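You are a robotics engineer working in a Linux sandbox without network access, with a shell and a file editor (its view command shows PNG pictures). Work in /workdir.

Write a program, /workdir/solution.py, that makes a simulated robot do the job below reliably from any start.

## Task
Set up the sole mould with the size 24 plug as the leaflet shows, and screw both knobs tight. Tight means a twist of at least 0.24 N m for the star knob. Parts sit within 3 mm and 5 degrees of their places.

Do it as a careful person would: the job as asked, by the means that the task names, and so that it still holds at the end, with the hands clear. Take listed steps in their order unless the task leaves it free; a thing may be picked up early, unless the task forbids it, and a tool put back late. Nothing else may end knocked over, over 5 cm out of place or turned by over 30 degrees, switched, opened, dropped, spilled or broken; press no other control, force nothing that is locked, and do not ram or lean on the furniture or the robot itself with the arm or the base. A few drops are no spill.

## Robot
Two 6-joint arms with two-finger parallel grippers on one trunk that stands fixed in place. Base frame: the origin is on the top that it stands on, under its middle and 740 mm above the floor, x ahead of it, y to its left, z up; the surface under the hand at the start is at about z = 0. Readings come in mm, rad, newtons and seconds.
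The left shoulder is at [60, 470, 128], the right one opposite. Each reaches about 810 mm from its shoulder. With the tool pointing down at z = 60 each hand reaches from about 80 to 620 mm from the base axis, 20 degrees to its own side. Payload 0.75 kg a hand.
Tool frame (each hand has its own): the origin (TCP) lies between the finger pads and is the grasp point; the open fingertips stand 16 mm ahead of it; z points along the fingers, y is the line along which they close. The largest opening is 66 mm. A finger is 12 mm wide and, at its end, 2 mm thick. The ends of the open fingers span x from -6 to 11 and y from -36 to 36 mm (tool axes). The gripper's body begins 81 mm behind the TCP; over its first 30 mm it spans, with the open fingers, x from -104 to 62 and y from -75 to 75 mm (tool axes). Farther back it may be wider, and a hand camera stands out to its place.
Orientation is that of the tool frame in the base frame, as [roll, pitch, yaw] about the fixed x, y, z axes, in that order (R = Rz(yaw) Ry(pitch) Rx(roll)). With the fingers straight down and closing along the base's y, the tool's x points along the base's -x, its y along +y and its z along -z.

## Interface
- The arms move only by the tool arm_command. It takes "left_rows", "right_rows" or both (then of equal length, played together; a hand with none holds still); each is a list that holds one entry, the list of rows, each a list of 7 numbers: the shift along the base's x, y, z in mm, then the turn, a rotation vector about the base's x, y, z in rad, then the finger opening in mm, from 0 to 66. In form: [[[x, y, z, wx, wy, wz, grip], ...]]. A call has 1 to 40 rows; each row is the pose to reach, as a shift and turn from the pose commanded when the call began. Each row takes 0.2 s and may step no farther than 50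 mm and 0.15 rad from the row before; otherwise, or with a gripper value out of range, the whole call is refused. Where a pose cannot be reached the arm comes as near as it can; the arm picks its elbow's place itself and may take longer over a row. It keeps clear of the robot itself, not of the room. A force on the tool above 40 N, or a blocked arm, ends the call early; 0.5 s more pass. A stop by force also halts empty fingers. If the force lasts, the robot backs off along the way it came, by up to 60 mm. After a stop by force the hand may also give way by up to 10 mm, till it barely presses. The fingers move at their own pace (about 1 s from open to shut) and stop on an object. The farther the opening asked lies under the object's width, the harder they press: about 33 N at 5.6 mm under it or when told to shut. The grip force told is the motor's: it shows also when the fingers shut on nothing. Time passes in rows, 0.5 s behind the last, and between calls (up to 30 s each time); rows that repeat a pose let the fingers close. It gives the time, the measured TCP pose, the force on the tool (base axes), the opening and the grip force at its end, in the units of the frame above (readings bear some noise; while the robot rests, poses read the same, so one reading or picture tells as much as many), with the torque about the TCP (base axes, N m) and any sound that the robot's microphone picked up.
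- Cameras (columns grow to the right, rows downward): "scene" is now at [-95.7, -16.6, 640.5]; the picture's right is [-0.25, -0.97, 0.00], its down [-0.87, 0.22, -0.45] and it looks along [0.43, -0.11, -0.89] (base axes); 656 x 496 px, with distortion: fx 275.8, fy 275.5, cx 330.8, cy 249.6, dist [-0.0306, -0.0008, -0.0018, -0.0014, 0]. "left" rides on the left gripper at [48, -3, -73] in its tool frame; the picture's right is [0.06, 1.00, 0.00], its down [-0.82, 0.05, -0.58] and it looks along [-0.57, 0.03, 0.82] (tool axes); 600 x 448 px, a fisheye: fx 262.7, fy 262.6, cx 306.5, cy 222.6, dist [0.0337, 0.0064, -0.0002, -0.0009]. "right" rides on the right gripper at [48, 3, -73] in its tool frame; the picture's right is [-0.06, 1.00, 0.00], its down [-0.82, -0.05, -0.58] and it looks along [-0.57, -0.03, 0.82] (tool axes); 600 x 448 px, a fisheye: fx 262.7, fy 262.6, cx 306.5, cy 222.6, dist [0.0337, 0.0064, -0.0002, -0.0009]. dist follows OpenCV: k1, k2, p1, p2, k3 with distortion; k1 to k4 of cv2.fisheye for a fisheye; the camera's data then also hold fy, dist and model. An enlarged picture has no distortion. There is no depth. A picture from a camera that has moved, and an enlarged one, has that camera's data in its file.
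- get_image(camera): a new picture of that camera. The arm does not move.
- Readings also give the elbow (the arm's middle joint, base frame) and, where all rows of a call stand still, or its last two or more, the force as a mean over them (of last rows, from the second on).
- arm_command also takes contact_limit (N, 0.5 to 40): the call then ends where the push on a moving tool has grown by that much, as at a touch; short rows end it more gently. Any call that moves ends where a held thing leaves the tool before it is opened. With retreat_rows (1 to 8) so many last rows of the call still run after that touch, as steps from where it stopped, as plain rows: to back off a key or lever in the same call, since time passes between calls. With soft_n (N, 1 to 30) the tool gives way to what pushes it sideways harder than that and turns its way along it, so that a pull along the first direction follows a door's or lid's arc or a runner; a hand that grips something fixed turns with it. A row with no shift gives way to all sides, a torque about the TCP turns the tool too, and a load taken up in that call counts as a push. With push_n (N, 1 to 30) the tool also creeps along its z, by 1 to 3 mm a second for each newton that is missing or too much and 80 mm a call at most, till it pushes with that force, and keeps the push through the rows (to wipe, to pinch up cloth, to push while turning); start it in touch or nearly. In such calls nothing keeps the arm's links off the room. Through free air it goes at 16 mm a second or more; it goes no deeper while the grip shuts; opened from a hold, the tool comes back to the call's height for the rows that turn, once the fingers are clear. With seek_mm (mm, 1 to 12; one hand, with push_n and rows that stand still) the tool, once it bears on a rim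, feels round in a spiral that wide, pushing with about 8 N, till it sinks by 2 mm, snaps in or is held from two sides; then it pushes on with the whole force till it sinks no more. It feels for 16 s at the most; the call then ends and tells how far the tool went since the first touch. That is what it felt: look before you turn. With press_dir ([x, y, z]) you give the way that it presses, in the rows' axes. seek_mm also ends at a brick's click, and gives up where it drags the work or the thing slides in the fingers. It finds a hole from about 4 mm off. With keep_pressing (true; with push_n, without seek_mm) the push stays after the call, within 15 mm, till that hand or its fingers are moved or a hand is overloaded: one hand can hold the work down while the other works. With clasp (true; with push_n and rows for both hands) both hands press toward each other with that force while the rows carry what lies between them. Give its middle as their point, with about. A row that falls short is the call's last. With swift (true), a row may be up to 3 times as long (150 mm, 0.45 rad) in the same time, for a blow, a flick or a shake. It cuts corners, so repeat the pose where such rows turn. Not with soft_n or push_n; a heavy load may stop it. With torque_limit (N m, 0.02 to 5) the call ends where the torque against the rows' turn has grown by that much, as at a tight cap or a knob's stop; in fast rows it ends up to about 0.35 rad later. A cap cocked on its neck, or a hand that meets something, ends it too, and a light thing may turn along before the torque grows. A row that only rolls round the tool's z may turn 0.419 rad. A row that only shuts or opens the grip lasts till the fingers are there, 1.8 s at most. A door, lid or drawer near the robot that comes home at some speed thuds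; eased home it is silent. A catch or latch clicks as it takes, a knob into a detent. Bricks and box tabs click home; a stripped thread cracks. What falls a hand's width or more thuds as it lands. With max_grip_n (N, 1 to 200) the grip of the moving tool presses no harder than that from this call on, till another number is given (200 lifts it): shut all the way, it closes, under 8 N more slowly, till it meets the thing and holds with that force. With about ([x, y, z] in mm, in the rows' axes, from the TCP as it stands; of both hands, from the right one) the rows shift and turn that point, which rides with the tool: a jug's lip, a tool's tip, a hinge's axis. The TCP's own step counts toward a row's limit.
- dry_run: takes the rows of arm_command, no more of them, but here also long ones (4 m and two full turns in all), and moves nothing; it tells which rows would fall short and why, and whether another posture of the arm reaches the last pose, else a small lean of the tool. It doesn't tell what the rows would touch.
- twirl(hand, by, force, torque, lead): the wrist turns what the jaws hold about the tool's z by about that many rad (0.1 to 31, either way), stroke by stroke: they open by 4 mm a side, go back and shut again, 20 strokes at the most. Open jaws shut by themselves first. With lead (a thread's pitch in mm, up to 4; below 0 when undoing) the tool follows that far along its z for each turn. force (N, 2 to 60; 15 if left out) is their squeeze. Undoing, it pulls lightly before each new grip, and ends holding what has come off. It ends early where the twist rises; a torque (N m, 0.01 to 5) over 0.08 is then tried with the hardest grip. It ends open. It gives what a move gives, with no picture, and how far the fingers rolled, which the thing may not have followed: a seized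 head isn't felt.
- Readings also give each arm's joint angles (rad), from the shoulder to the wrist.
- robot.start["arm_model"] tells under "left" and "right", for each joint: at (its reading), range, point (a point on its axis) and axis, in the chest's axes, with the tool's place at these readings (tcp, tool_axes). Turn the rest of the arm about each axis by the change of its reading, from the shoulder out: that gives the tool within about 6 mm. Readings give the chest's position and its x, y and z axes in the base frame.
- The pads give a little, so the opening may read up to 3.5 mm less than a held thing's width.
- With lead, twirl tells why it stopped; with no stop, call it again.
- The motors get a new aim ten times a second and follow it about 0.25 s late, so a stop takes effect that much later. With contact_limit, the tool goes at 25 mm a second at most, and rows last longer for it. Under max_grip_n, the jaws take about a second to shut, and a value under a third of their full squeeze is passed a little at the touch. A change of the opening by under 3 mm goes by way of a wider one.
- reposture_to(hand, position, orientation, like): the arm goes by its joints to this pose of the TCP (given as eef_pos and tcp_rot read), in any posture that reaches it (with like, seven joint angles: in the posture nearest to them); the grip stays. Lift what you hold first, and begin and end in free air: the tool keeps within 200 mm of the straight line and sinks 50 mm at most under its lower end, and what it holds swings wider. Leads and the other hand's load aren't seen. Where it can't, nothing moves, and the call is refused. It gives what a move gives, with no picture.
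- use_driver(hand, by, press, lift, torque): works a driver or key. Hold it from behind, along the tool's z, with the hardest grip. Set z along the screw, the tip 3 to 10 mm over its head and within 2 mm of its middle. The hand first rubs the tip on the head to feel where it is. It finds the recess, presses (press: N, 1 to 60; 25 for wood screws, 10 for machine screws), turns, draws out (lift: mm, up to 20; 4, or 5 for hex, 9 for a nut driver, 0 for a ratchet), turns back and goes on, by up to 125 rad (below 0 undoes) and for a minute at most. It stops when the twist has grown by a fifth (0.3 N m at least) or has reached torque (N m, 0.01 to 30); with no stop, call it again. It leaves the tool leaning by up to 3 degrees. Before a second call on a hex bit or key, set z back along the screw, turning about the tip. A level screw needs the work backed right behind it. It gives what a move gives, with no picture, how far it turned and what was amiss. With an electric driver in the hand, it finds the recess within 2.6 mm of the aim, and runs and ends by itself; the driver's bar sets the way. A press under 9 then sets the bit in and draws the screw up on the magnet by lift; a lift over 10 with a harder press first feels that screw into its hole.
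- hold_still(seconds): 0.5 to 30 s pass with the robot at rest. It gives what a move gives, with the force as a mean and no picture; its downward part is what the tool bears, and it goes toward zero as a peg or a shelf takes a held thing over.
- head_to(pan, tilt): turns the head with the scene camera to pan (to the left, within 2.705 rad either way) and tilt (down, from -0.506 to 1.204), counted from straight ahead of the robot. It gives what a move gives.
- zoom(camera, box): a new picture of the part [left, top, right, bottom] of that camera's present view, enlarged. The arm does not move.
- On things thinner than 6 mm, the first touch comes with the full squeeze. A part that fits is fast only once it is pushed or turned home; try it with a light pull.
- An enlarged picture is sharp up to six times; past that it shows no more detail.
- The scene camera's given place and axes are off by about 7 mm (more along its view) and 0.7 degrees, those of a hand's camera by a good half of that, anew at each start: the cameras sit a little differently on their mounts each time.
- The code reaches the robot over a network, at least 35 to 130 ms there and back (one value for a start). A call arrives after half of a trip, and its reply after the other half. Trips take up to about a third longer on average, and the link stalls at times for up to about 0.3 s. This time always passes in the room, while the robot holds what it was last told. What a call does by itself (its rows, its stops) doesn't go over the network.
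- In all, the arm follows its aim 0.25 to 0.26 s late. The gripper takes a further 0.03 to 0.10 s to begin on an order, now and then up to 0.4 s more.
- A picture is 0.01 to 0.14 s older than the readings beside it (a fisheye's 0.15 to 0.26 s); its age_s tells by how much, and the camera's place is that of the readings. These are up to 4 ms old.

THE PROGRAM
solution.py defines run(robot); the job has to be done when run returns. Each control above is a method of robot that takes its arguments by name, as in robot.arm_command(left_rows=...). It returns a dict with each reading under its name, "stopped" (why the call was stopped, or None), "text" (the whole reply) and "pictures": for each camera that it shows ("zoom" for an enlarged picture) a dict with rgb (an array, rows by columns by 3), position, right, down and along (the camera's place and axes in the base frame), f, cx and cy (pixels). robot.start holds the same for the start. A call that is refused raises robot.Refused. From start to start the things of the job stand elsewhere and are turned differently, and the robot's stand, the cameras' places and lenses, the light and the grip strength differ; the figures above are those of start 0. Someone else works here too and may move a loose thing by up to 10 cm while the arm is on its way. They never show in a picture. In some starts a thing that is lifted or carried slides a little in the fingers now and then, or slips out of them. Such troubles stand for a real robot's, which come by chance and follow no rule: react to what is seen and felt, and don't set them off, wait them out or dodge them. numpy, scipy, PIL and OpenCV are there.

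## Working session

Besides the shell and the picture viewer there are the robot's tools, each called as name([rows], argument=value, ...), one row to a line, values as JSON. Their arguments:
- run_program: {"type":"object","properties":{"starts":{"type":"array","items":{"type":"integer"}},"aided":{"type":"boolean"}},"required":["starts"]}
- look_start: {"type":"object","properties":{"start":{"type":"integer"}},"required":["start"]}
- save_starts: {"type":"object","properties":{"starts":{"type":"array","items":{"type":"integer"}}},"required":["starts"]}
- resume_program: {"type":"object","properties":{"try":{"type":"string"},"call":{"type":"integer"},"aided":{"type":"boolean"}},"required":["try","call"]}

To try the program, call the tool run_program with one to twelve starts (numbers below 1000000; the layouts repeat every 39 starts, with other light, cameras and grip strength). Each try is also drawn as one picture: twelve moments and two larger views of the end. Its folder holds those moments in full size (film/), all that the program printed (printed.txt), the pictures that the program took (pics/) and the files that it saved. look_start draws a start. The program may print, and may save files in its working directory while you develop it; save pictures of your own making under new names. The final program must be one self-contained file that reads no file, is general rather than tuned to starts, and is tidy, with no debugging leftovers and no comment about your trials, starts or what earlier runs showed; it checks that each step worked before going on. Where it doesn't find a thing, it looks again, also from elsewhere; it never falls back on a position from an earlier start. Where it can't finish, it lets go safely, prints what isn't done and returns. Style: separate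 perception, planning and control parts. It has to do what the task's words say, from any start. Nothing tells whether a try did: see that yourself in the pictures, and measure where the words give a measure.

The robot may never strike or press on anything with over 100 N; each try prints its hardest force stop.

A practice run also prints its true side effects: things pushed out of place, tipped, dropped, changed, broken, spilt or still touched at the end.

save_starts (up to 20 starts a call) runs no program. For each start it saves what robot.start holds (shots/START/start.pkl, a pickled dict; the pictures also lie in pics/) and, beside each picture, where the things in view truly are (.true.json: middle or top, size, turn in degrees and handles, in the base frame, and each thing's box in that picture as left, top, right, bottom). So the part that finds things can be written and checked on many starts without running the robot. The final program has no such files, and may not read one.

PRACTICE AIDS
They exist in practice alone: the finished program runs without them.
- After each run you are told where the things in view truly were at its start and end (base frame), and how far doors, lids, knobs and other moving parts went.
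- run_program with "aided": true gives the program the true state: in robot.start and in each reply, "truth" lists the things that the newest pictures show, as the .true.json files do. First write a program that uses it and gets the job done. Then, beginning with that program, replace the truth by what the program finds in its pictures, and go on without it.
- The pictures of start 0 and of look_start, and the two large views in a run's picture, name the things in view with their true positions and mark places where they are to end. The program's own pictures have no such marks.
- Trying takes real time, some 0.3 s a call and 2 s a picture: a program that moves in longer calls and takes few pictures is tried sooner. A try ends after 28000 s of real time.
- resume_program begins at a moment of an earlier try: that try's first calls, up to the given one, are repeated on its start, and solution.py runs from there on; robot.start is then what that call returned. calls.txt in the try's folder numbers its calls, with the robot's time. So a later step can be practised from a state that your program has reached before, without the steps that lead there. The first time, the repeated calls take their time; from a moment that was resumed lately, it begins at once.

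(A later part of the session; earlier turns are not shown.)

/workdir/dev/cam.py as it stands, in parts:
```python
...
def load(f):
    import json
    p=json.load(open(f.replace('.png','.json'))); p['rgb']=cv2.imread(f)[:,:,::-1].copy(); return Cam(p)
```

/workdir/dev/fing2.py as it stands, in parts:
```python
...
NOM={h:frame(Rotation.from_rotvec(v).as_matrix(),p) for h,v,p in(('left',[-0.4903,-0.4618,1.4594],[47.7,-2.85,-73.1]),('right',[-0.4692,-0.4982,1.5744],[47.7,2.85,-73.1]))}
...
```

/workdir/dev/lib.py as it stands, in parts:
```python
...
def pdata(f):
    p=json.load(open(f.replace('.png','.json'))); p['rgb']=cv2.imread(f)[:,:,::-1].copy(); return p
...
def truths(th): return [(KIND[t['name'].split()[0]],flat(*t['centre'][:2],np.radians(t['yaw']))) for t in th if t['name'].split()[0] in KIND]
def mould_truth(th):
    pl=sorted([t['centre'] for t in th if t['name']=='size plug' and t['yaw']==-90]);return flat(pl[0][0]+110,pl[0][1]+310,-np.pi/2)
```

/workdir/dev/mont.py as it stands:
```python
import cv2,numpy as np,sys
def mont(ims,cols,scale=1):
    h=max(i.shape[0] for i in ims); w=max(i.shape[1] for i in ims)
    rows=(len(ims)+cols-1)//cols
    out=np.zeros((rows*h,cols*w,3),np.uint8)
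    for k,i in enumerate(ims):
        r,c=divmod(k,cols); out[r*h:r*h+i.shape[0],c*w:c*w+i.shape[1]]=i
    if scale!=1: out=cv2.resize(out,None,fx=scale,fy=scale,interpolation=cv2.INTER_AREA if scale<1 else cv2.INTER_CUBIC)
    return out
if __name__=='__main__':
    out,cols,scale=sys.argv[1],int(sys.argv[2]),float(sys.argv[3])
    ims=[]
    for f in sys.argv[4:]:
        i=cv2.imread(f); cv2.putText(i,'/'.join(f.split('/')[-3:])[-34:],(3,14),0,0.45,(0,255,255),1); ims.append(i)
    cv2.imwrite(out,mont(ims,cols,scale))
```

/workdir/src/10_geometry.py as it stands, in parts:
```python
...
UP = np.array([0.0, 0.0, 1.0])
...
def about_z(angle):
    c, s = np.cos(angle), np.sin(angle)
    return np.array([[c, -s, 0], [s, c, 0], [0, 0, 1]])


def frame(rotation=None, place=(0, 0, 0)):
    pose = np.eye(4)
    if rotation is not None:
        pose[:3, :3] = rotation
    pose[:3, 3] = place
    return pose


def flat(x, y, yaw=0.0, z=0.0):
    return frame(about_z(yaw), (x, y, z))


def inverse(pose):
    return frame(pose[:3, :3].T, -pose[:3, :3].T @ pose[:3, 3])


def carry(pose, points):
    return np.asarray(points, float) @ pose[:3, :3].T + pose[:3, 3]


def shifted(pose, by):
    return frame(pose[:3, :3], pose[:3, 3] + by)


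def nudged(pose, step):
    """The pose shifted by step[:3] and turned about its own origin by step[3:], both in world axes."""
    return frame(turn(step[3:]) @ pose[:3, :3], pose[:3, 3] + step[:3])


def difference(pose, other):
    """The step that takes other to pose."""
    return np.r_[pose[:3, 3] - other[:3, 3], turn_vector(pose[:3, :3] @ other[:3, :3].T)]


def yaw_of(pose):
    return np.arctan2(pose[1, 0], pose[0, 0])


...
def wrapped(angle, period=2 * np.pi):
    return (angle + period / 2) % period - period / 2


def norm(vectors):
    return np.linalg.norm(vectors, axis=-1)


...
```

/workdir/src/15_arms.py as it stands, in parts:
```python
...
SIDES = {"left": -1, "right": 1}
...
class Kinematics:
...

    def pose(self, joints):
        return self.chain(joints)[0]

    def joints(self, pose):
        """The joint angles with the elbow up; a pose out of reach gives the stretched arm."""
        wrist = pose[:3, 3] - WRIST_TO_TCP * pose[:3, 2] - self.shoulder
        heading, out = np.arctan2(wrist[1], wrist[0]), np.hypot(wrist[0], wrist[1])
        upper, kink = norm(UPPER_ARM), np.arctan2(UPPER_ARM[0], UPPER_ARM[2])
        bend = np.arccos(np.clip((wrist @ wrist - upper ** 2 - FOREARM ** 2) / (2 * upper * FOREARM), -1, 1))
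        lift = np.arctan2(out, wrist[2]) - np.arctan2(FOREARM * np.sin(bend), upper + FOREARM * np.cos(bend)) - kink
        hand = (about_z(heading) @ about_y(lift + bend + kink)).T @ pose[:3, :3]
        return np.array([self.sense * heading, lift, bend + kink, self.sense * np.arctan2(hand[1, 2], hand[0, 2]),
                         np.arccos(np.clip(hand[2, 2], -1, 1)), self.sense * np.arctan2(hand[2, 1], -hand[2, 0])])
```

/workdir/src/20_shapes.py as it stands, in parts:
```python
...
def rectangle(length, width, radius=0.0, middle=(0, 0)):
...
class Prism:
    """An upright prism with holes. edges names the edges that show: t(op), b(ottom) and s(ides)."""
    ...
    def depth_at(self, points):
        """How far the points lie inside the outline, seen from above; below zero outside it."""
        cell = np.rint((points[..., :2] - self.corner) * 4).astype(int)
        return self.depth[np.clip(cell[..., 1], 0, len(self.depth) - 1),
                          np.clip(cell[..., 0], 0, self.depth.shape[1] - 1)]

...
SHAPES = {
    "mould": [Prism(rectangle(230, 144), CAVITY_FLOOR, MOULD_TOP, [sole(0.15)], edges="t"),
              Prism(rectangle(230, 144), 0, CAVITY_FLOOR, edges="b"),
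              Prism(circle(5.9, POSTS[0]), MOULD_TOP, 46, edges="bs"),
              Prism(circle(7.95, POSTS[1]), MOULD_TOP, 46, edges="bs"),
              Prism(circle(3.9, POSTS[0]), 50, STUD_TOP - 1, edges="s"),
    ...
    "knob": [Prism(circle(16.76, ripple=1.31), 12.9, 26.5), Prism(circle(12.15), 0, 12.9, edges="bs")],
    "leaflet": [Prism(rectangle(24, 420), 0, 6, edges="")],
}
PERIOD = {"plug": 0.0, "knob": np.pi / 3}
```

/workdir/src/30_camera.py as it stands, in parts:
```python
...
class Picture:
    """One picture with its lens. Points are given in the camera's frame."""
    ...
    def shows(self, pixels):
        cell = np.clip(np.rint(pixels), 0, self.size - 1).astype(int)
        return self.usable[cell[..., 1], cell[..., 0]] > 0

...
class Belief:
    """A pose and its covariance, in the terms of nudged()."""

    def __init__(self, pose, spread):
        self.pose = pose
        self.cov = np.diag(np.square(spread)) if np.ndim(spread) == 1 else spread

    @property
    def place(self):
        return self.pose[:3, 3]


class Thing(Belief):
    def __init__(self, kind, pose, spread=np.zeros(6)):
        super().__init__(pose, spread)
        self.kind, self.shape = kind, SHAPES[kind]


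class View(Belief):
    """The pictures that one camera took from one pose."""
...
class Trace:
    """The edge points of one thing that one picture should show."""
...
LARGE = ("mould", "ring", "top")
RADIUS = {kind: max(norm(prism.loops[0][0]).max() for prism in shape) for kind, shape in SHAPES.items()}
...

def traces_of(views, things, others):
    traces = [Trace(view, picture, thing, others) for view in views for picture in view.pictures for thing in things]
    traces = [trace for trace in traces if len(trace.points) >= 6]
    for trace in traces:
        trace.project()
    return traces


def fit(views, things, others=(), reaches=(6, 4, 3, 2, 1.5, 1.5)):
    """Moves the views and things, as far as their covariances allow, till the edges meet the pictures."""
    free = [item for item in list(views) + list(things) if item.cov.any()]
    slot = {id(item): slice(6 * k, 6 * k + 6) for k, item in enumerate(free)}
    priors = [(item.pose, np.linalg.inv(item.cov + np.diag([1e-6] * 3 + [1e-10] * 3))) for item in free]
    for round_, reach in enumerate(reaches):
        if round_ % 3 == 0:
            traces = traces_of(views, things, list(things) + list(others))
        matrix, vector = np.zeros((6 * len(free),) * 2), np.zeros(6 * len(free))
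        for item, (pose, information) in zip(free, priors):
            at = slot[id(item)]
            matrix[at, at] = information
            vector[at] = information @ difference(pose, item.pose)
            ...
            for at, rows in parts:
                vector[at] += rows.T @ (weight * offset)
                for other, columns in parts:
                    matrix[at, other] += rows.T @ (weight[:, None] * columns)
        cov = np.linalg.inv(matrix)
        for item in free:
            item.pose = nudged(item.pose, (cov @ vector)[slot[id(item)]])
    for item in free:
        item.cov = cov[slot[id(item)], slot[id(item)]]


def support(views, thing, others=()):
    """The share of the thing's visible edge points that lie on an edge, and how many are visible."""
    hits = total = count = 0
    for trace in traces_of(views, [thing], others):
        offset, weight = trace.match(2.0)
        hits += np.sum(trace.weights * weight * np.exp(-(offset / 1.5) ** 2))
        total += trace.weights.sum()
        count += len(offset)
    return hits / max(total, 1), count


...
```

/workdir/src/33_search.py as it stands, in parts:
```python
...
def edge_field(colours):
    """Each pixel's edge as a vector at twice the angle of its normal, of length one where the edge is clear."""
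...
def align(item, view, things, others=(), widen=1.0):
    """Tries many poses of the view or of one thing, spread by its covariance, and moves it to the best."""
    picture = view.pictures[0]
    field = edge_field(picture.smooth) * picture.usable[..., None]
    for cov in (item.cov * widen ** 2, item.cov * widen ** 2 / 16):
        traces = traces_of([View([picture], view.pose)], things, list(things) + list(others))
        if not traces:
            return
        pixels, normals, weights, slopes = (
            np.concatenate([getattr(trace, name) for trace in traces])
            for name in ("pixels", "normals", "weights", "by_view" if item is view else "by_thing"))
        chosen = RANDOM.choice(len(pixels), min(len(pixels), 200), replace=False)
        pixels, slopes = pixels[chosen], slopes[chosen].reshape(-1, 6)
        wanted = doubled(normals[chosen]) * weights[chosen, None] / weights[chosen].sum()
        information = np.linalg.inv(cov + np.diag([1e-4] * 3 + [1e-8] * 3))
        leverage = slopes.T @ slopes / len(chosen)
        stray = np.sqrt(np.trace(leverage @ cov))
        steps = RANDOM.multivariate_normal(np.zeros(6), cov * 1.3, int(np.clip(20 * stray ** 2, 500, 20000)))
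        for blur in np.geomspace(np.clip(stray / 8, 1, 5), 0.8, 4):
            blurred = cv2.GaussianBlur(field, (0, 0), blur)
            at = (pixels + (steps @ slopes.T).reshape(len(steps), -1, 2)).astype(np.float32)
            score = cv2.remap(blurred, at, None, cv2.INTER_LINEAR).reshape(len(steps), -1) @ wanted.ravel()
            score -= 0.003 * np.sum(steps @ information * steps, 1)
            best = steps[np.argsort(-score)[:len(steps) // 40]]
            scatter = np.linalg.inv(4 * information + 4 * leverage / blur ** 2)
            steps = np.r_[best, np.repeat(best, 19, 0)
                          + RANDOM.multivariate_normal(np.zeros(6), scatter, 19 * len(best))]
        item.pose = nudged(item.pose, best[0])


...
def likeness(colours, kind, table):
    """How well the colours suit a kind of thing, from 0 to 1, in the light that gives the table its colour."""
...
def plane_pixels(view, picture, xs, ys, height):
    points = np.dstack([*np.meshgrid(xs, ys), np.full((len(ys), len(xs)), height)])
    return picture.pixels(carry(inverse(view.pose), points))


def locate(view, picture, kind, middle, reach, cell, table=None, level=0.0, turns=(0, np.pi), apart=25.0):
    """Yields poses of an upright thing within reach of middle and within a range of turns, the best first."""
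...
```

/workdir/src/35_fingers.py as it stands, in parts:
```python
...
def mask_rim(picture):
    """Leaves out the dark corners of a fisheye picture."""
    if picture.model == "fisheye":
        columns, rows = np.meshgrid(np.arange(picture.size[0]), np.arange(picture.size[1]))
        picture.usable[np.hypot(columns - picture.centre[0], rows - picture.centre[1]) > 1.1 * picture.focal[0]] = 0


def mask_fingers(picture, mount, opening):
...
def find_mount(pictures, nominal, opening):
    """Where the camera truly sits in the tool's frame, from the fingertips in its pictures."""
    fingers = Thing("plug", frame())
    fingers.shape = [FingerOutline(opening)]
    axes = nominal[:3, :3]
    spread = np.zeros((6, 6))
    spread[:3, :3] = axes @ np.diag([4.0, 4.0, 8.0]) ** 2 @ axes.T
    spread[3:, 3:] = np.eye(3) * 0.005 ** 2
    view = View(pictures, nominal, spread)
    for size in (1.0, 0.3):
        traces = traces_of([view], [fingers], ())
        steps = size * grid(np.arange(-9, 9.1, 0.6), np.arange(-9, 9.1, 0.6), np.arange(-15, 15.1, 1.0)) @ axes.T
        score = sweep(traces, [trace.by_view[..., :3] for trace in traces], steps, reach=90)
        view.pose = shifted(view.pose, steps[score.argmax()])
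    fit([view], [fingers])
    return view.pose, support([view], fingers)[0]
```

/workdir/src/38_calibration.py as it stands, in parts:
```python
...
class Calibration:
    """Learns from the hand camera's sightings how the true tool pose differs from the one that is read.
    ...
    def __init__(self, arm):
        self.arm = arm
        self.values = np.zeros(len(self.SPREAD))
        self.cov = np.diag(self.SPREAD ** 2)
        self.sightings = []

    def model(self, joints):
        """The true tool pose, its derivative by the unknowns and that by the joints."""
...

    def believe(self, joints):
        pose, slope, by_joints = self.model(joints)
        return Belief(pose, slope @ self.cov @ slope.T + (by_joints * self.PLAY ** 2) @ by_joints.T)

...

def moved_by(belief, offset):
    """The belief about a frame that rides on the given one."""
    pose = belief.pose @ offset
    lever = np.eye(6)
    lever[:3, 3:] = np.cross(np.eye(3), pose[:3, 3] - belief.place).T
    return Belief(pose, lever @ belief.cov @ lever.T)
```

View /workdir/tmp/m.png

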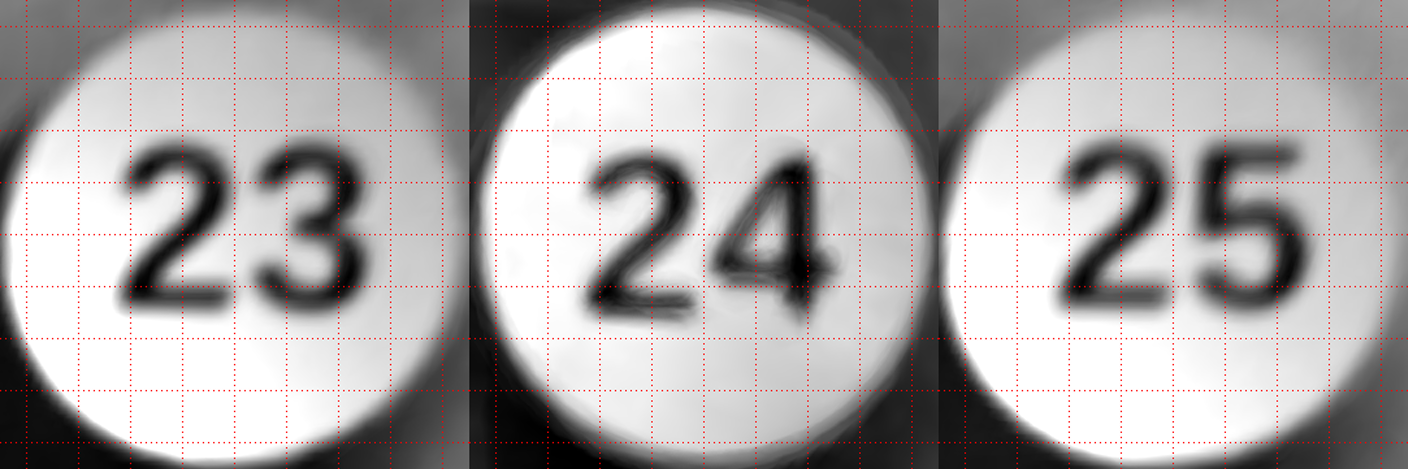

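```bash
cd /workdir; export OMP_NUM_THREADS=1 OPENBLAS_NUM_THREADS=1; python3 - <<'E'
s=open('src/20_shapes.py').read()
s=s.replace('''    "leaflet": [Prism(rectangle(24, 420), 0, 6, edges="")],
}
''','''    "leaflet": [Prism(rectangle(24, 420), 0, 6, edges="")]
    + [Prism(rectangle(190 - 0.57 * z, 420, middle=(83 + 0.285 * z, 0)), z, z + 22, edges="")
       for z in range(0, 264, 22)],
}
''')
s+='''
DIGITS = {
    2: [(-4.1, 1.8), (-3.5, 2.6), (-2.4, 2.85), (-1.2, 2.5), (-0.8, 1.4), (-1.35, 0.2), (-3.5, -1.7), (-4.1, -2.7),
        (-0.5, -2.7)],
    3: [(1.0, 1.85), (1.6, 2.65), (2.7, 2.9), (3.9, 2.5), (4.3, 1.55), (3.7, 0.5), (2.3, 0.05), (3.85, -0.35),
        (4.45, -1.45), (3.9, -2.5), (2.6, -2.85), (1.4, -2.5), (0.9, -1.65)],
    4: [(3.7, -3.0), (3.7, 2.85), (0.65, -1.3), (4.8, -1.3)],
    5: [(4.55, 2.8), (1.5, 2.8), (1.2, 0.3), (2.85, 0.8), (4.1, 0.3), (4.55, -1.0), (4.0, -2.4), (2.65, -2.85),
        (1.45, -2.5), (1.0, -1.8)],
}
PLUG_SIZES = (23, 24, 25)
WANTED_SIZE = 24


'''
s=s.replace('np.pi / 3}\n\n\n\nDIGITS','np.pi / 3}\n\nDIGITS').replace('np.pi / 3}\n\n\nDIGITS','np.pi / 3}\n\nDIGITS')
open('src/20_shapes.py','w').write(s)
s=open('src/30_camera.py').read()
s=s.replace('''        self.cov = np.diag(np.square(spread)) if np.ndim(spread) == 1 else spread

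''','''        self.cov = np.diag(np.square(spread)) if np.ndim(spread) == 1 else spread
        self.expected = None

''')
s=s.replace('''    """A pose and its covariance, in the terms of nudged()."""''','''    """A pose and its covariance, in the terms of nudged(). A search leaves the former pose in expected."""''')
s=s.replace('''    priors = [(item.pose, np.linalg.inv(item.cov + np.diag([1e-6] * 3 + [1e-10] * 3))) for item in free]''',
'''    priors = [(item.pose if item.expected is None else item.expected,
               np.linalg.inv(item.cov + np.diag([1e-6] * 3 + [1e-10] * 3))) for item in free]''')
s=s.replace('''        item.cov = cov[slot[id(item)], slot[id(item)]]
''','''        item.cov, item.expected = cov[slot[id(item)], slot[id(item)]], None
''')
s=s.replace('''        self.kind, self.shape = kind, SHAPES[kind]
''','''        self.kind, self.shape = kind, SHAPES[kind]
        self.seated = False
        self.size = None
''')
s=s.replace('''def support(views, thing, others=()):
    """The share of the thing's visible edge points that lie on an edge, and how many are visible."""
    hits = total = count = 0
    for trace in traces_of(views, [thing], others):''','''def support(views, things, others=()):
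    """The share of the things' visible edge points that lie on an edge, and how many are visible."""
    hits = total = count = 0
    for trace in traces_of(views, things, list(things) + list(others)):''')
s=s.replace('''    traces = [Trace(view, picture, thing, others) for view in views for picture in view.pictures for thing in things]
''','''    traces = [Trace(view, picture, thing, others) for view in views for picture in view.pictures
              for thing in things if may_show(view, picture, thing)]
''')
s=s.replace('''def traces_of(''','''def may_show(view, picture, thing):
    middle = carry(inverse(view.pose), thing.place)
    radius = RADIUS[thing.kind] + 20
    if thing.kind == "leaflet" or middle[2] < -radius or (picture.model == "fisheye" and norm(middle) > 420 + radius):
        return False
    pixel = picture.pixels(middle)
    return middle[2] < 2 * radius or np.all(
        abs(pixel - picture.size / 2) < picture.size / 2 + 2 * radius * picture.focal / middle[2])


def traces_of(''')
open('src/30_camera.py','w').write(s)
s=open('src/35_fingers.py').read()
s=s.replace('support([view], fingers)','support([view], [fingers])')
open('src/35_fingers.py','w').write(s)
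s=open('src/33_search.py').read()
s=s.replace('''    field = edge_field(picture.smooth) * picture.usable[..., None]
''','''    field = edge_field(picture.smooth) * picture.usable[..., None]
    item.expected = item.pose
''')
s+='''def read_plug(view, picture, plug):
    """How well the plug's top matches each size's digits, and the yaw at which they stand upright."""
    steps = np.arange(-8, 8.01, 0.2)
    face = np.dstack([*np.meshgrid(steps, steps), np.full((len(steps),) * 2, plug.shape[0].top)])
    light = np.log(10 + picture.colours(picture.pixels(carry(inverse(view.pose) @ plug.pose, face)))[..., :2].mean(-1))
    ink = cv2.morphologyEx(light, cv2.MORPH_BLACKHAT, cv2.getStructuringElement(cv2.MORPH_ELLIPSE, (13, 13)))
    ink = np.minimum(ink, np.percentile(ink, 95)) * (norm(face[..., :2]) < 7.2)
    results = {}
    for size in PLUG_SIZES:
        tries = []
        for angle in np.radians(np.arange(0, 360, 3)):
            stamp = np.zeros((71, 71), np.uint8)
            strokes = [np.rint((np.array(DIGITS[digit]) @ about_z(angle)[:2, :2].T * 5 + 35) * 16).astype(np.int32)
                       for digit in divmod(size, 10)]
            cv2.polylines(stamp, strokes, False, 255, 3, cv2.LINE_AA, 4)
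            stamp = cv2.GaussianBlur(stamp.astype(np.float32), (0, 0), 1.3)
            tries.append((cv2.matchTemplate(ink, stamp, cv2.TM_CCOEFF_NORMED).max(), yaw_of(plug.pose) + angle))
        results[size] = max(tries)
    return results


'''
open('src/33_search.py','w').write(s)
s=open('src/38_calibration.py').read()
a=s.index('    def believe');b=s.index('def moved_by')
s=s[:a]+'''    def pose(self, joints):
        """The true tool pose; near the last sighting it holds what the model could not explain there."""
        return nudged(self.model(joints)[0], np.exp(-np.sum((joints - self.seen_at) ** 2) / 0.2) * self.remainder)

    def believe(self, joints):
        pose, slope, by_joints = self.model(joints)
        return Belief(pose, slope @ self.cov @ slope.T + (by_joints * self.PLAY ** 2) @ by_joints.T)

    def learn(self, joints, seen):
        """Takes in what a picture made of believe(joints)."""
        before = self.believe(joints)
        gain = self.cov @ self.model(joints)[1].T @ np.linalg.inv(before.cov)
        self.values = self.values + gain @ difference(seen.pose, before.pose)
        self.cov = self.cov - gain @ (before.cov - seen.cov) @ gain.T + np.diag((0.015 * self.SPREAD) ** 2)
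        self.seen_at, self.remainder = joints, difference(seen.pose, self.model(joints)[0])


'''+s[b:]
s=s.replace("        self.sightings = []\n","        self.seen_at, self.remainder = np.zeros(6), np.zeros(6)\n")
open('src/38_calibration.py','w').write(s)
E
cat > src/40_scene.py <<'E'
# ---- The things on the table ----

SEARCH_CELLS = {"leaflet": 5, "ring": 4, "top": 4, "mould": 4, "heel": 3, "toe": 3, "waist": 2.5, "knob": 2.5, "plug": 2}
COUNTS = {"knob": 2, "plug": 3}
TABLE_MIDDLE, TABLE_REACH = (320, 0), (420, 700)
CAMERA_SPREAD = (7, 7, 10, 0.012, 0.012, 0.012)


def lying(shift, yaw):
    """The spread of a thing that lies flat."""
    return np.array([shift, shift, 0, 0, 0, yaw], float)


def overlaps(thing, other):
    """Whether the middle of one lies in the other, seen from above."""
    return any(prism.depth_at(carry(inverse(b.pose), a.place)) > 0 or norm((a.place - b.place)[:2]) < 14
               for a, b in ((thing, other), (other, thing)) for prism in b.shape[:2])


class Sight(View):
    """What one camera sees from where it is now."""

    def __init__(self, robot, camera):
        self.robot, self.camera = robot, camera
        self.reply = robot.get_image(camera=camera)
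        picture = Picture(self.reply["pictures"][camera])
        mask_rim(picture)
        super().__init__([picture], picture.reported)

    def enlarge(self, place, radius):
        """An enlarged picture of a ball, or None if that is out of view."""
        wide, middle = self.pictures[0], carry(inverse(self.pose), place)
        pixel = wide.pixels(middle)
        if not wide.shows(pixel):
            return None
        half = np.array([wide.size[0] / wide.size[1] if self.camera == "scene" else 1, 1])
        half = half * max(wide.size[1] / 12, radius * wide.focal[0] / (middle[2] if self.camera == "scene" else norm(middle)))
        half = np.minimum(half, wide.size / 2 - 1)
        pixel = np.clip(pixel, half, wide.size - half)
        box = [int(round(value)) for value in (*(pixel - half), *(pixel + half))]
        return Picture(self.robot.zoom(camera=self.camera, box=box)["pictures"]["zoom"])

    def table_colour(self):
        pixels = plane_pixels(self, self.pictures[0], np.arange(60, 520, 10), np.arange(-450, 450, 10), 0)
        colours = self.pictures[0].colours(pixels)[self.pictures[0].shows(pixels)]
        return np.median(colours[colours[:, 1] > 1.05 * colours[:, 0]], 0)


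class Scene:
    """Where the things are."""

    def __init__(self, robot):
        self.robot = robot
        self.things = []
        self.mount = None

    def all(self, kind):
        return [thing for thing in self.things if thing.kind == kind]

    def besides(self, *things):
        return [thing for thing in self.things if thing not in things]

    @property
    def mould(self):
        return self.all("mould")[0]

    def overlook(self, pan=0.0, tilt=1.0):
        """Turns the head and takes the scene camera's view."""
        self.robot.head_to(pan=pan, tilt=tilt)
        self.robot.hold_still(seconds=0.5)
        sight = Sight(self.robot, "scene")
        if self.mount is None:
            sight.cov = np.diag(np.square(CAMERA_SPREAD))
        else:
            sight.pose = sight.pose @ self.mount
        return sight

    def survey(self, sight):
        """Finds all things that are not in their seats yet; forgets those that are not where they were."""
        table, before = sight.table_colour(), self.things
        self.things = [thing for thing in before if thing.seated or thing.kind == "mould"]
        pictures = []
        for kind, cell in SEARCH_CELLS.items():
            if len(self.all(kind)) == COUNTS.get(kind, 1):
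                continue
            turns = (0, 0.8) if kind == "leaflet" else (0, np.pi)
            found = locate(sight, sight.pictures[0], kind, TABLE_MIDDLE, TABLE_REACH, cell, table, turns=turns)
            if kind == "leaflet":
                self.things += self.leaflet_among(sight, found, table)
                continue
            for _, (pose, score) in zip(range(12), found):
                if len(self.all(kind)) == COUNTS.get(kind, 1) or score < 0.7:
                    break
                rough = Thing(kind, pose)
                if not any(overlaps(rough, other) for other in self.things):
                    picture = sight.enlarge(rough.place + 10 * UP, 1.05 * RADIUS[kind] + 15)
                    thing = picture and self.examine(sight, picture, rough, table)
                    if thing:
                        self.things.append(thing)
                        pictures.append(picture)
        if self.mount is None and self.all("mould"):
            self.level(sight, pictures)

    def leaflet_among(self, sight, found, table):
        """Of the strips that may be its foot, takes the one with paper above it and none before it."""
        picture, across = sight.pictures[0], np.linspace(-200, 200, 30)
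        paper = np.stack([np.c_[np.full(30, 0.57 * z - 12), across, np.full(30, z)] for z in range(10, 260, 10)])
        ground = np.stack([np.c_[np.full(30, x), across, np.zeros(30)] for x in range(-60, -20, 10)])

        def merit(candidate):
            above, before = (likeness(picture.colours(picture.pixels(carry(inverse(sight.pose) @ candidate[0], points))),
                                      "leaflet", table).mean() for points in (paper, ground))
            return candidate[1] + above - before
        candidates = [candidate for _, candidate in zip(range(8), found)]
        return [Thing("leaflet", pose) for pose, _ in sorted(candidates, key=merit)[-1:]]

    def examine(self, sight, picture, rough, table):
        """Looks closely at a find; returns the thing if it is what it seemed."""
        kind, results = rough.kind, []
        cell = max(0.6, RADIUS[kind] / 60)
        for pose, _ in [*zip(range(1), locate(sight, picture, kind, rough.place, 10, cell, table))]:
            pass
        pose, score = next(locate(sight, picture, kind, rough.place, 10, cell, table), (None, 0))
        if score < 0.6:
            return None
        for flip in (0, np.pi) if kind in LARGE else (0,):
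            view = View([picture], sight.pose, sight.cov)
            thing = Thing(kind, pose @ flat(0, 0, flip), lying(10, 0 if kind == "plug" else 0.1))
            fit([view], [thing], self.things, reaches=(8, 6, 4, 3, 2, 1.5) if kind in LARGE else (3, 2, 1.5))
            results.append((support([view], [thing], self.things)[0], view, thing))
        share, view, thing = max(results, key=lambda result: result[0])
        DEBUG and print(kind, round(score, 2), [round(r[0], 2) for r in results])
        if share < 0.5:
            return None
        if kind in LARGE:
            sight.pose, sight.cov = view.pose, view.cov
        if kind == "plug":
            self.read_size(view, picture, thing)
        return thing

    @staticmethod
    def read_size(view, picture, plug):
        """Notes by how much the wanted size fits the plug's digits better than any other, and their yaw."""
        matches = read_plug(view, picture, plug)
        DEBUG and print({k: (round(float(a), 2), round(np.degrees(wrapped(b)))) for k, (a, b) in matches.items()})
        match, yaw = matches.pop(WANTED_SIZE)
        plug.size = match - max(matches.values())[0]
        plug.pose = flat(*plug.place[:2], yaw, plug.place[2])

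    def level(self, sight, pictures):
        """Fits the scene camera and all things together, which makes the table level."""
        view = View(pictures, sight.pose, CAMERA_SPREAD)
        view.expected = sight.pictures[0].reported
        for thing in self.things:
            thing.cov = np.diag(lying(20, 0 if thing.kind == "plug" else 0.1) ** 2)
        fit([view], self.besides(*self.all("leaflet")), self.all("leaflet"), reaches=(6, 4, 3, 2, 1.5, 1.5))
        sight.pose, sight.cov = view.pose, np.zeros((6, 6))
        self.mount = inverse(sight.pictures[0].reported) @ view.pose


E
sed -i '/for pose, _ in \[\*zip/,+1d' src/40_scene.py
echo "DEBUG = True" > src/01_debug.py
cat > dev/s2.py <<'E'
from lib import *
import time
cv2.setNumThreads(1)
class Fake:
    def __init__(s,d): s.fs=sorted(glob.glob(d+'/pics/*.png'))[3:];s.w=pdata(s.fs[0]);s.z=[pdata(f) for f in s.fs[1:12]]
    def head_to(s,**k): pass
    def hold_still(s,**k): pass
    def get_image(s,camera): return {'pictures':{'scene':s.w}}
    def zoom(s,camera,box):
        c=(np.array(box[:2])+box[2:])/2;w=Picture(s.w)
        def d(z): return norm(w.pixels([(328-z['cx'])/z['f'],(251-z['cy'])/z['f'],1])-c)
        return {'pictures':{'zoom':min(s.z,key=d)}}
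import lib
if __name__=='__main__':
  lib.DEBUG=len(sys.argv)<4
  for s in map(int,sys.argv[1:]):
    d=f'runs/011_start{s}';th,reps,st=pickle.load(open(d+'/d.pkl','rb'));T=truths(th)+[('mould',mould_truth(th))]
    t0=time.time();S=Scene(Fake(d));v=S.overlook();S.survey(v)
    pairs=[(t,min([q for k,q in T if k==t.kind],key=lambda q:norm(q[:3,3]-t.place))) for t in S.things if t.kind!='leaflet']
    A=np.array([t.place[:2] for t,q in pairs]);B=np.array([q[:2,3] for t,q in pairs]);a,b=A-A.mean(0),B-B.mean(0);an=np.arctan2((a[:,0]*b[:,1]-a[:,1]*b[:,0]).sum(),(a*b).sum());e=a@about_z(an)[:2,:2].T-b
    print(s,'%.0fs'%(time.time()-t0),len(S.things),'shift',(A-B).mean(0),'%.2f'%np.degrees(an),'maxerr %.1f'%norm(e).max(),'yaw',np.array([np.degrees(wrapped(yaw_of(t.pose)+an-yaw_of(q),np.pi/3 if t.kind=='knob' else 2*np.pi)) for t,q in pairs]).round(1),np.array([t.size for t in S.all('plug')]),S.all('leaflet')[0].place[:2])
    pickle.dump([(t.kind,t.pose) for t in S.things],open(d+'/things.pkl','wb'))
E
python3 dev/s2.py 10;  python3 dev/s2.py 0 1 2 3 4 5 > tmp/a & python3 dev/s2.py 6 7 8 9 11; wait; cat tmp/a
```

```text
ring 1.35 [np.float64(0.95), np.float64(0.61)]
top 1.43 [np.float64(0.81), np.float64(0.91)]
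mould 1.24 [np.float64(0.88), np.float64(0.62)]
heel 1.51 [np.float64(0.97)]
toe 1.35 [np.float64(0.98)]
waist 1.51 [np.float64(0.87)]
knob 1.4 [np.float64(0.98)]
knob 1.36 [np.float64(0.95)]
plug 1.43 [np.float64(0.95)]
{23: (0.97, -90), 24: (0.77, -99), 25: (0.89, -93)}
plug 1.44 [np.float64(0.95)]
{23: (0.89, -90), 24: (0.74, -84), 25: (0.97, -90)}
plug 1.42 [np.float64(0.95)]
{23: (0.77, 15), 24: (0.94, 6), 25: (0.73, 0)}
10 22s 12 shift [-1.7  -0.83] 0.22 maxerr 0.8 yaw [ 0.4  0.2  0.   0.1  0.   0.3  0.5 -0.3 -8.8  6.2 -0.8] [-0.21 -0.23  0.17] [555. -90.]
6 20s 12 shift [1.71 0.45] 0.16 maxerr 0.7 yaw [ 0.4 -0.3 -0.1  0.3  0.2 -0.1  0.1  0.3 -5.8  1.2  6.2] [-0.2   0.19 -0.23] [500.  35.]
7 21s 12 shift [10.64  2.7 ] -0.28 maxerr 0.7 yaw [-0.1  0.1 -0.   0.   0.3 -0.3 -0.7  0.3  1.7 -6.3  8.7] [ 0.21 -0.2  -0.22] [530. 150.]
8 21s 12 shift [11.72  5.79] -0.14 maxerr 0.7 yaw [-0.1 -0.1 -0.1  0.2  0.1  0.  -0.  -0.   0.9 -0.1 -6.1] [ 0.2  -0.23 -0.2 ] [535.   0.]
9 16s 12 shift [ 6.59 -3.19] 0.43 maxerr 0.5 yaw [ 0.2  0.1  0.  -0.2  0.4 -0.2  0.   0.4 -5.6 -0.6  3.4] [-0.2   0.19 -0.23] [545. -80.]
11 19s 12 shift [-3.84  4.83] -0.96 maxerr 0.7 yaw [ 0.1  0.3 -0.   0.2 -0.1  0.2 -0.4 -0.1  0.  -7.   2. ] [ 0.2  -0.21 -0.24] [495.  45.]
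0 17s 12 shift [5.07 7.39] -0.26 maxerr 0.7 yaw [ 0.  -0.2 -0.  -0.3  0.2 -0.2  0.5 -0.4 -0.3 -9.3  2.7] [ 0.21 -0.21 -0.23] [435. -25.]
1 19s 12 shift [-4.01 -2.51] 0.05 maxerr 0.7 yaw [ 0.1  0.3 -0.   0.3  0.4  0.4  0.3 -0.4  1.1 -5.9  0.1] [ 0.2  -0.2  -0.22] [565. -75.]
2 19s 12 shift [-1.32 -8.58] 0.18 maxerr 0.4 yaw [-0.3 -0.3 -0.  -0.4 -0.2  0.5 -0.2  0.2  0.2 -5.8  3.2] [ 0.2  -0.2  -0.23] [550. -80.]
3 18s 12 shift [-7.41 -1.86] 0.23 maxerr 0.6 yaw [-0.3  0.7  0.   0.5 -0.1 -0.3  0.4 -0.5  1.2 -5.8  3.2] [ 0.2  -0.21 -0.23] [425.  40.]
4 20s 12 shift [6.99 5.94] 0.08 maxerr 0.6 yaw [-0.2  0.4  0.   0.4 -0.1  0.1  0.5  0.1 -0.9 -5.9  3.1] [ 0.2  -0.2  -0.23] [705. 680.]
5 18s 12 shift [-4.2  -3.08] 0.43 maxerr 0.8 yaw [-0.3 -0.4 -0.   0.3  0.6  0.4  0.2 -0.   0.4 -5.6  3.4] [ 0.18 -0.2  -0.22] [540.  30.]
```

```bash
cd /workdir; export OMP_NUM_THREADS=1 OPENBLAS_NUM_THREADS=1; python3 - <<'E'
s=open('src/40_scene.py').read()
a=s.index('        def merit(candidate)');b=s.index('        candidates = [cand')
s=s[:a]+'''        def share(pose, points, kind):
            pixels = picture.pixels(carry(inverse(sight.pose) @ pose, points))
            return np.mean(likeness(picture.colours(pixels), kind, table) * picture.shows(pixels))

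        def merit(candidate):
            return candidate[1] + share(candidate[0], paper, "leaflet") + share(candidate[0], ground, "table")

'''+s[b:]
s=s.replace("with paper above it and none before it","with paper above it and the table before it")
open('src/40_scene.py','w').write(s)
E
cat > src/45_eye.py <<'E'
# ---- The hands' cameras ----

def tool_reading(reply, side):
    return frame(Rotation.from_euler("xyz", reply[side + "_tcp_rot"]).as_matrix(), reply[side + "_eef_pos"])


def mask_held(picture, mount, held):
    cover = np.zeros_like(picture.usable)
    for prism in held.shape:
        for height in np.linspace(prism.bottom, prism.top, 8):
            loops = [picture.pixels(carry(inverse(mount) @ held.pose, np.c_[loop[::2], np.full(len(loop[::2]), height)]))
                     for loop, _, _ in prism.loops]
            cv2.fillPoly(cover, [np.rint(np.clip(loop, -9000, 9000)).astype(np.int32) for loop in loops], 1)
    picture.usable[cv2.dilate(cover, np.ones((7, 7), np.uint8)) > 0] = 0


class Eye:
    """A hand's camera: tells where the hand, what it holds and the things around it truly are."""

    def __init__(self, robot, side, calibration):
        self.robot, self.side, self.calibration = robot, side, calibration
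        self.mount = None

    def find_mount(self):
        """Measures the camera's place against the open fingers; tells whether their edges were clear."""
        sight = Sight(self.robot, self.side)
        nominal = inverse(tool_reading(sight.reply, self.side)) @ sight.pose
        sight.pose = nominal
        picture = sight.enlarge(np.array([2.5, 0, 8]), 50)
        mount, share = find_mount([picture], nominal, sight.reply[self.side + "_gripper_width"])
        DEBUG and print("mount", self.side, round(share, 2), difference(mount, nominal)[:3].round(1))
        if share > 0.6:
            self.mount = mount
        return share > 0.6

    def take(self, focus=None):
        """Pictures from where the calibration puts the camera; focus is a ball to enlarge."""
        sight = Sight(self.robot, self.side)
        sight.joints = self.calibration.arm.joints(tool_reading(sight.reply, self.side))
        sight.pose = self.calibration.pose(sight.joints) @ self.mount
        sight.pictures += [picture for picture in [focus and sight.enlarge(*focus)] if picture]
        for picture in sight.pictures:
            mask_fingers(picture, self.mount, sight.reply[self.side + "_gripper_width"])
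        return sight

    def measure_held(self, sight, held):
        """Refines the pose of a held thing in the tool's frame; returns the share of its edges that were met."""
        view = View(sight.pictures, self.mount)
        before, cov = held.pose, held.cov
        for widen in (1, 3):
            held.pose, held.cov = before, cov * widen ** 2
            align(held, view, [held])
            fit([view], [held], reaches=(3, 2, 2, 1.5, 1.5))
            share = support([view], [held])[0]
            if share > 0.6:
                break
        if share < 0.45:
            held.pose, held.cov = before, cov
        for picture in sight.pictures:
            mask_held(picture, self.mount, held)
        return share

    def settle(self, sight, things):
        """Finds the camera's true pose from the things in view, and moves those a little that may have shifted.

        Returns for each thing the share of its edges that were met, or None if the view made no sense.
        """
        poses, covs, known = [thing.pose for thing in things], [thing.cov for thing in things], self.calibration.cov
        for widen in (1, 1, 3, 8):
            self.calibration.cov = known if widen == 1 else known + np.diag((0.03 * widen * Calibration.SPREAD) ** 2)
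            prior = moved_by(self.calibration.believe(sight.joints), self.mount)
            sight.pose, sight.cov = prior.pose, prior.cov
            align(sight, sight, things, widen=1.3)
            fit([sight], things, reaches=(4, 3, 2, 2, 1.5, 1.5))
            shares = {thing: support([sight], [thing], things) for thing in things}
            met = sum(count for share, count in shares.values() if share > 0.55)
            DEBUG and print("  settle", widen, (difference(sight.pose, prior.pose) * [1, 1, 1, 57, 57, 57]).round(1),
                            [(t.kind, round(float(s), 2), c) for t, (s, c) in shares.items() if c > 15])
            sound = met >= max(30, 0.4 * sum(count for _, count in shares.values()))
            for thing, pose, cov in zip(things, poses, covs):
                if not sound or shares[thing][0] < 0.55:
                    thing.pose, thing.cov = pose, cov
            if sound:
                self.calibration.learn(sight.joints, moved_by(sight, inverse(self.mount)))
                return {thing: share if count >= 12 else 0.0 for thing, (share, count) in shares.items()}
        self.calibration.cov = known
        return None


E
cat > dev/s3.py <<'E'
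from lib import *
from fing2 import NOM
import time,lib
cv2.setNumThreads(1)
class Fake:
    def get_image(s,camera): return dict(s.rep,pictures={camera:pdata(s.f)})
    def zoom(s,camera,box): return {'pictures':{'zoom':pdata(s.z)}}
for s in map(int,sys.argv[1:]):
    d=f'runs/011_start{s}';th,reps,st=pickle.load(open(d+'/d.pkl','rb'));fs=sorted(glob.glob(d+'/pics/*.png'))[-4:]
    for k,side in enumerate(SIDES):
        T=[Thing(k,p,lying(0 if k in('mould','leaflet') else .7,0 if k in('mould','leaflet','plug') else .01)) for k,p in pickle.load(open(d+'/things.pkl','rb'))]
        F=Fake();F.rep,F.f,F.z=reps[k],fs[2*k],fs[2*k+1];e=Eye(F,side,Calibration(Kinematics(st,side)));t0=time.time();e.find_mount();t1=time.time()
        if e.mount is None: continue
        v=e.take();r=e.settle(v,T);print(s,side,r is not None,'%.1f %.1f'%(t1-t0,time.time()-t1))
E
python3 dev/s2.py 4 4 4 | head -1;python3 dev/s3.py 0 1 2 3 4 5 > tmp/a & python3 dev/s3.py 6 7 8 9 10 11; wait; cat tmp/a
```

```text
4 16s 12 shift [6.99 5.94] 0.08 maxerr 0.6 yaw [-0.2  0.4  0.   0.4 -0.1  0.1  0.5  0.1 -0.9 -5.9  3.1] [ 0.2  -0.2  -0.23] [470. 105.]Traceback (most recent call last):
  File "/workdir/dev/s3.py", line 12, in <module>
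    F=Fake();F.rep,F.f,F.z=reps[k],fs[2*k],fs[2*k+1];e=Eye(F,side,Calibration(Kinematics(st,side)));t0=time.time();e.find_mount();t1=time.time()
                                                                                                                   ~~~~~~~~~~~~^^
  File "/workdir/src/45_eye.py", line 27, in find_mount
    nominal = inverse(tool_reading(sight.reply, self.side)) @ sight.pose
                      ~~~~~~~~~~~~^^^^^^^^^^^^^^^^^^^^^^^^
  File "/workdir/src/45_eye.py", line 4, in tool_reading
    return frame(Rotation.from_euler("xyz", reply[side + "_tcp_rot"]).as_matrix(), reply[side + "_eef_pos"])
                                            ~~~~~^^^^^^^^^^^^^^^^^^^
KeyError: 'left_tcp_rot'
Traceback (most recent call last):
  File "/workdir/dev/s3.py", line 12, in <module>
    F=Fake();F.rep,F.f,F.z=reps[k],fs[2*k],fs[2*k+1];e=Eye(F,side,Calibration(Kinematics(st,side)));t0=time.time();e.find_mount();t1=time.time()
                                                                                                                   ~~~~~~~~~~~~^^
  File "/workdir/src/45_eye.py", line 27, in find_mount
    nominal = inverse(tool_reading(sight.reply, self.side)) @ sight.pose
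                      ~~~~~~~~~~~~^^^^^^^^^^^^^^^^^^^^^^^^
  File "/workdir/src/45_eye.py", line 4, in tool_reading
    return frame(Rotation.from_euler("xyz", reply[side + "_tcp_rot"]).as_matrix(), reply[side + "_eef_pos"])
                                            ~~~~~^^^^^^^^^^^^^^^^^^^
KeyError: 'left_tcp_rot'
```

```bash
cd /workdir; export OMP_NUM_THREADS=1 OPENBLAS_NUM_THREADS=1; python3 - <<'E'
s=open('src/45_eye.py').read()
s=s.replace('''        self.mount = None

    def find_mount(self):''','''        self.nominal = inverse(tool_reading(robot.start, side)) @ Picture(robot.start["pictures"][side]).reported
        self.mount = None

    def find_mount(self, opening):''')
s=s.replace('''        nominal = inverse(tool_reading(sight.reply, self.side)) @ sight.pose
        sight.pose = nominal
''','''        sight.pose = self.nominal
''').replace('find_mount([picture], nominal, sight.reply[self.side + "_gripper_width"])','find_mount([picture], self.nominal, opening)').replace('difference(mount, nominal)','difference(mount, self.nominal)')
s=s.replace('def take(self, focus=None)','def take(self, opening, focus=None)').replace('self.calibration.arm.joints(tool_reading(sight.reply, self.side))','self.calibration.arm.joints(sight.pose @ inverse(self.nominal))').replace('sight.reply[self.side + "_gripper_width"]','opening')
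open('src/45_eye.py','w').write(s)
s=open('src/40_scene.py').read()
s=s.replace('''        self.reply = robot.get_image(camera=camera)
        picture = Picture(self.reply["pictures"][camera])
''','''        picture = Picture(robot.get_image(camera=camera)["pictures"][camera])
''')
open('src/40_scene.py','w').write(s)
s=open('dev/s3.py').read()
s=s.replace("F=Fake();","F=Fake();F.start=dict(st,pictures={side:pdata(d+'/pics/000_'+side+'.png')});").replace('e.find_mount()','e.find_mount(65.9)').replace('e.take()','e.take(65.9)')
open('dev/s3.py','w').write(s)
E
python3 dev/s3.py 0 1 2 3 4 5 > tmp/a & python3 dev/s3.py 6 7 8 9 10 11; wait; cat tmp/a
```

```text
mount left 0.96 [-8.2  2.1  7.4]
  settle 1 [ 0.6  1.9  1.  -1.1  0.7 -1.3] [('ring', 0.64, 16), ('top', 0.93, 121), ('mould', 0.92, 367), ('heel', 0.95, 76), ('knob', 0.99, 20), ('knob', 0.93, 50)]
6 left True 0.3 0.5
mount right 0.96 [-4.5  0.8  1.9]
  settle 1 [ 2.8 -2.8  3.7  1.3  3.6 -3.1] [('top', 0.89, 89), ('mould', 0.78, 320), ('heel', 0.96, 34), ('knob', 0.89, 41), ('knob', 0.96, 17)]
6 right True 0.2 0.5
mount left 0.98 [-1.5 -1.7  1.3]
  settle 1 [13.1  5.7  2.   1.6  0.7  0.4] [('ring', 0.9, 31), ('top', 0.9, 26), ('mould', 0.85, 334), ('heel', 0.98, 79), ('waist', 0.91, 37), ('knob', 0.96, 49)]
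7 left True 0.3 0.6
mount right 0.98 [ 2.4  2.8 -1.3]
  settle 1 [12.1 -0.2 -0.7  0.1  1.   1.1] [('top', 0.84, 92), ('mould', 0.8, 312), ('heel', 0.97, 80), ('toe', 0.97, 28), ('waist', 0.94, 23), ('knob', 0.96, 52), ('plug', 0.96, 17)]
7 right True 0.3 0.6
mount left 0.98 [-1.   2.4  0.5]
  settle 1 [13.9  8.8 -0.5  0.4  0.1 -1.9] [('mould', 0.87, 361), ('heel', 0.97, 70), ('waist', 0.91, 81), ('knob', 0.96, 68), ('knob', 0.96, 41)]
8 left True 0.2 0.7
mount right 0.98 [-0.9 -3.7 -3.1]
  settle 1 [13.5  1.9  0.8  1.   0.5  3.9] [('ring', 0.94, 47), ('mould', 0.77, 297), ('heel', 0.96, 59), ('toe', 0.98, 19), ('waist', 0.92, 65), ('knob', 0.97, 68), ('knob', 0.96, 53)]
8 right True 0.2 0.8
mount left 0.97 [-2.5 -1.2  1.2]
  settle 1 [ 9.5  1.2  2.5 -0.5  2.  -1. ] [('ring', 0.97, 210), ('top', 0.91, 71), ('mould', 0.88, 356), ('waist', 0.94, 30), ('knob', 0.95, 63)]
9 left True 0.2 0.5
mount right 0.99 [ 1.2 -1.6  1.6]
  settle 1 [ 6.1 -5.  -0.9  1.   0.6  1.7] [('ring', 0.96, 89), ('mould', 0.78, 302), ('heel', 0.97, 33), ('waist', 0.92, 83), ('knob', 0.87, 63), ('plug', 0.94, 33)]
9 right True 0.2 0.7
mount left 0.97 [-1.   1.  -0.3]
  settle 1 [ 0.8 -1.2 -0.9  2.  -1.6 -2.7] [('ring', 0.96, 270), ('top', 0.72, 136), ('mould', 0.87, 358), ('waist', 0.88, 50)]
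10 left True 0.2 0.7
mount right 0.98 [ 4.7 -0.9 -0.5]
  settle 1 [-2.7  0.8 -0.3 -1.  -0.4 -3.3] [('ring', 0.95, 72), ('top', 0.9, 130), ('mould', 0.89, 305), ('waist', 0.97, 73), ('knob', 0.94, 17), ('plug', 0.96, 29)]
10 right True 0.2 0.7
mount left 0.98 [ 2.8  2.6 -2.7]
  settle 1 [-2.4  7.4  0.4  0.9  0.3 -0.8] [('top', 0.85, 92), ('mould', 0.85, 359), ('heel', 0.97, 70), ('toe', 0.8, 40), ('waist', 0.94, 107), ('knob', 0.93, 19), ('plug', 0.97, 33)]
11 left True 0.3 0.7
mount right 0.97 [-1.5 -0.3  1.6]
  settle 1 [-8.1  6.1  2.8  2.5  2.9 -5.7] [('top', 0.79, 108), ('mould', 0.76, 321), ('heel', 0.97, 37), ('waist', 0.91, 111), ('knob', 0.94, 70), ('plug', 0.95, 24)]
11 right True 0.2 0.7
mount left 0.98 [ 6.   0.1 -0.7]
  settle 1 [ 4.1  8.9  1.1  0.2  0.5 -0.6] [('ring', 0.93, 106), ('top', 0.95, 39), ('mould', 0.86, 377), ('heel', 0.98, 90), ('waist', 0.92, 107), ('knob', 0.97, 54)]
0 left True 0.3 0.8
mount right 0.97 [ 0.9  1.1 -2.8]
  settle 1 [ 8.9  8.2 -2.8 -2.6 -3.7  1.6] [('ring', 0.94, 94), ('top', 0.89, 121), ('mould', 0.87, 299), ('heel', 0.98, 80), ('knob', 0.9, 43), ('knob', 0.96, 25)]
0 right True 0.2 0.8
mount left 0.97 [-1.5 -5.8  1.2]
  settle 1 [ 2.6  4.7  4.8 -0.   3.4 -0.6] [('ring', 0.92, 242), ('top', 0.86, 68), ('mould', 0.81, 332), ('heel', 0.95, 38), ('waist', 0.95, 88), ('knob', 0.94, 52), ('plug', 0.97, 29)]
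1 left True 0.3 0.8
mount right 0.98 [-1.5 -2.8  5.3]
  settle 1 [-5.4 -3.3 -1.2  0.7  0.9 -1.7] [('ring', 0.95, 22), ('top', 0.79, 134), ('mould', 0.77, 307), ('heel', 0.95, 90), ('waist', 0.84, 107), ('knob', 0.88, 58)]
1 right True 0.2 0.5
mount left 0.98 [ 6.   2.2 -3.9]
  settle 1 [ 3.1 -2.6  4.7 -1.7  4.2  1.6] [('ring', 0.98, 224), ('top', 0.92, 54), ('mould', 0.87, 357), ('knob', 0.93, 53)]
2 left True 0.2 0.6
mount right 0.98 [ 1.7 -2.2  0.3]
  settle 1 [ -5.6 -11.    3.3   4.8   3.3  -3. ] [('ring', 0.96, 101), ('mould', 0.81, 297), ('toe', 0.99, 42), ('knob', 0.97, 63)]
2 right True 0.2 0.4
mount left 0.97 [ 0.3 -1.   3.8]
  settle 1 [-7.9 -0.   0.3 -0.8  1.3 -2.2] [('top', 0.93, 68), ('mould', 0.84, 363), ('heel', 0.96, 63), ('toe', 0.98, 78), ('waist', 0.9, 69), ('knob', 0.95, 49), ('knob', 0.91, 56)]
3 left True 0.2 0.5
mount right 0.97 [-2.2 -0.   5. ]
  settle 1 [-15.7   5.9   1.2   3.1   0.6  -5.4] [('top', 0.92, 66), ('mould', 0.72, 343), ('heel', 0.95, 25), ('waist', 0.89, 112), ('knob', 0.95, 57)]
3 right True 0.2 0.6
mount left 0.98 [-6.5 -1.   0.9]
  settle 1 [ 4.8  7.1  2.7 -3.2  2.6  0.6] [('ring', 0.85, 242), ('top', 0.84, 108), ('mould', 0.83, 363), ('heel', 0.96, 74), ('plug', 0.96, 29)]
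4 left True 0.2 0.5
mount right 0.99 [ 6.1  0.2 -1.6]
  settle 1 [ 6.7  8.6 -4.2 -2.7 -5.2  4.7] [('ring', 0.96, 77), ('top', 0.82, 171), ('mould', 0.76, 325), ('heel', 0.98, 81), ('knob', 0.96, 39)]
4 right True 0.2 0.7
mount left 0.98 [ 5.8 -2.1 -0.7]
  settle 1 [-5.1 -4.5  1.7 -1.8  0.6  1.9] [('ring', 0.97, 123), ('mould', 0.88, 377), ('heel', 0.96, 70)]
5 left True 0.2 0.8
mount right 0.99 [ 8.   0.2 -4.8]
  settle 1 [-10.1  -1.8  -0.6   2.5   0.2   0.4] [('ring', 0.9, 116), ('top', 0.91, 41), ('mould', 0.8, 341), ('heel', 0.96, 72)]
5 right True 0.3 0.7
```

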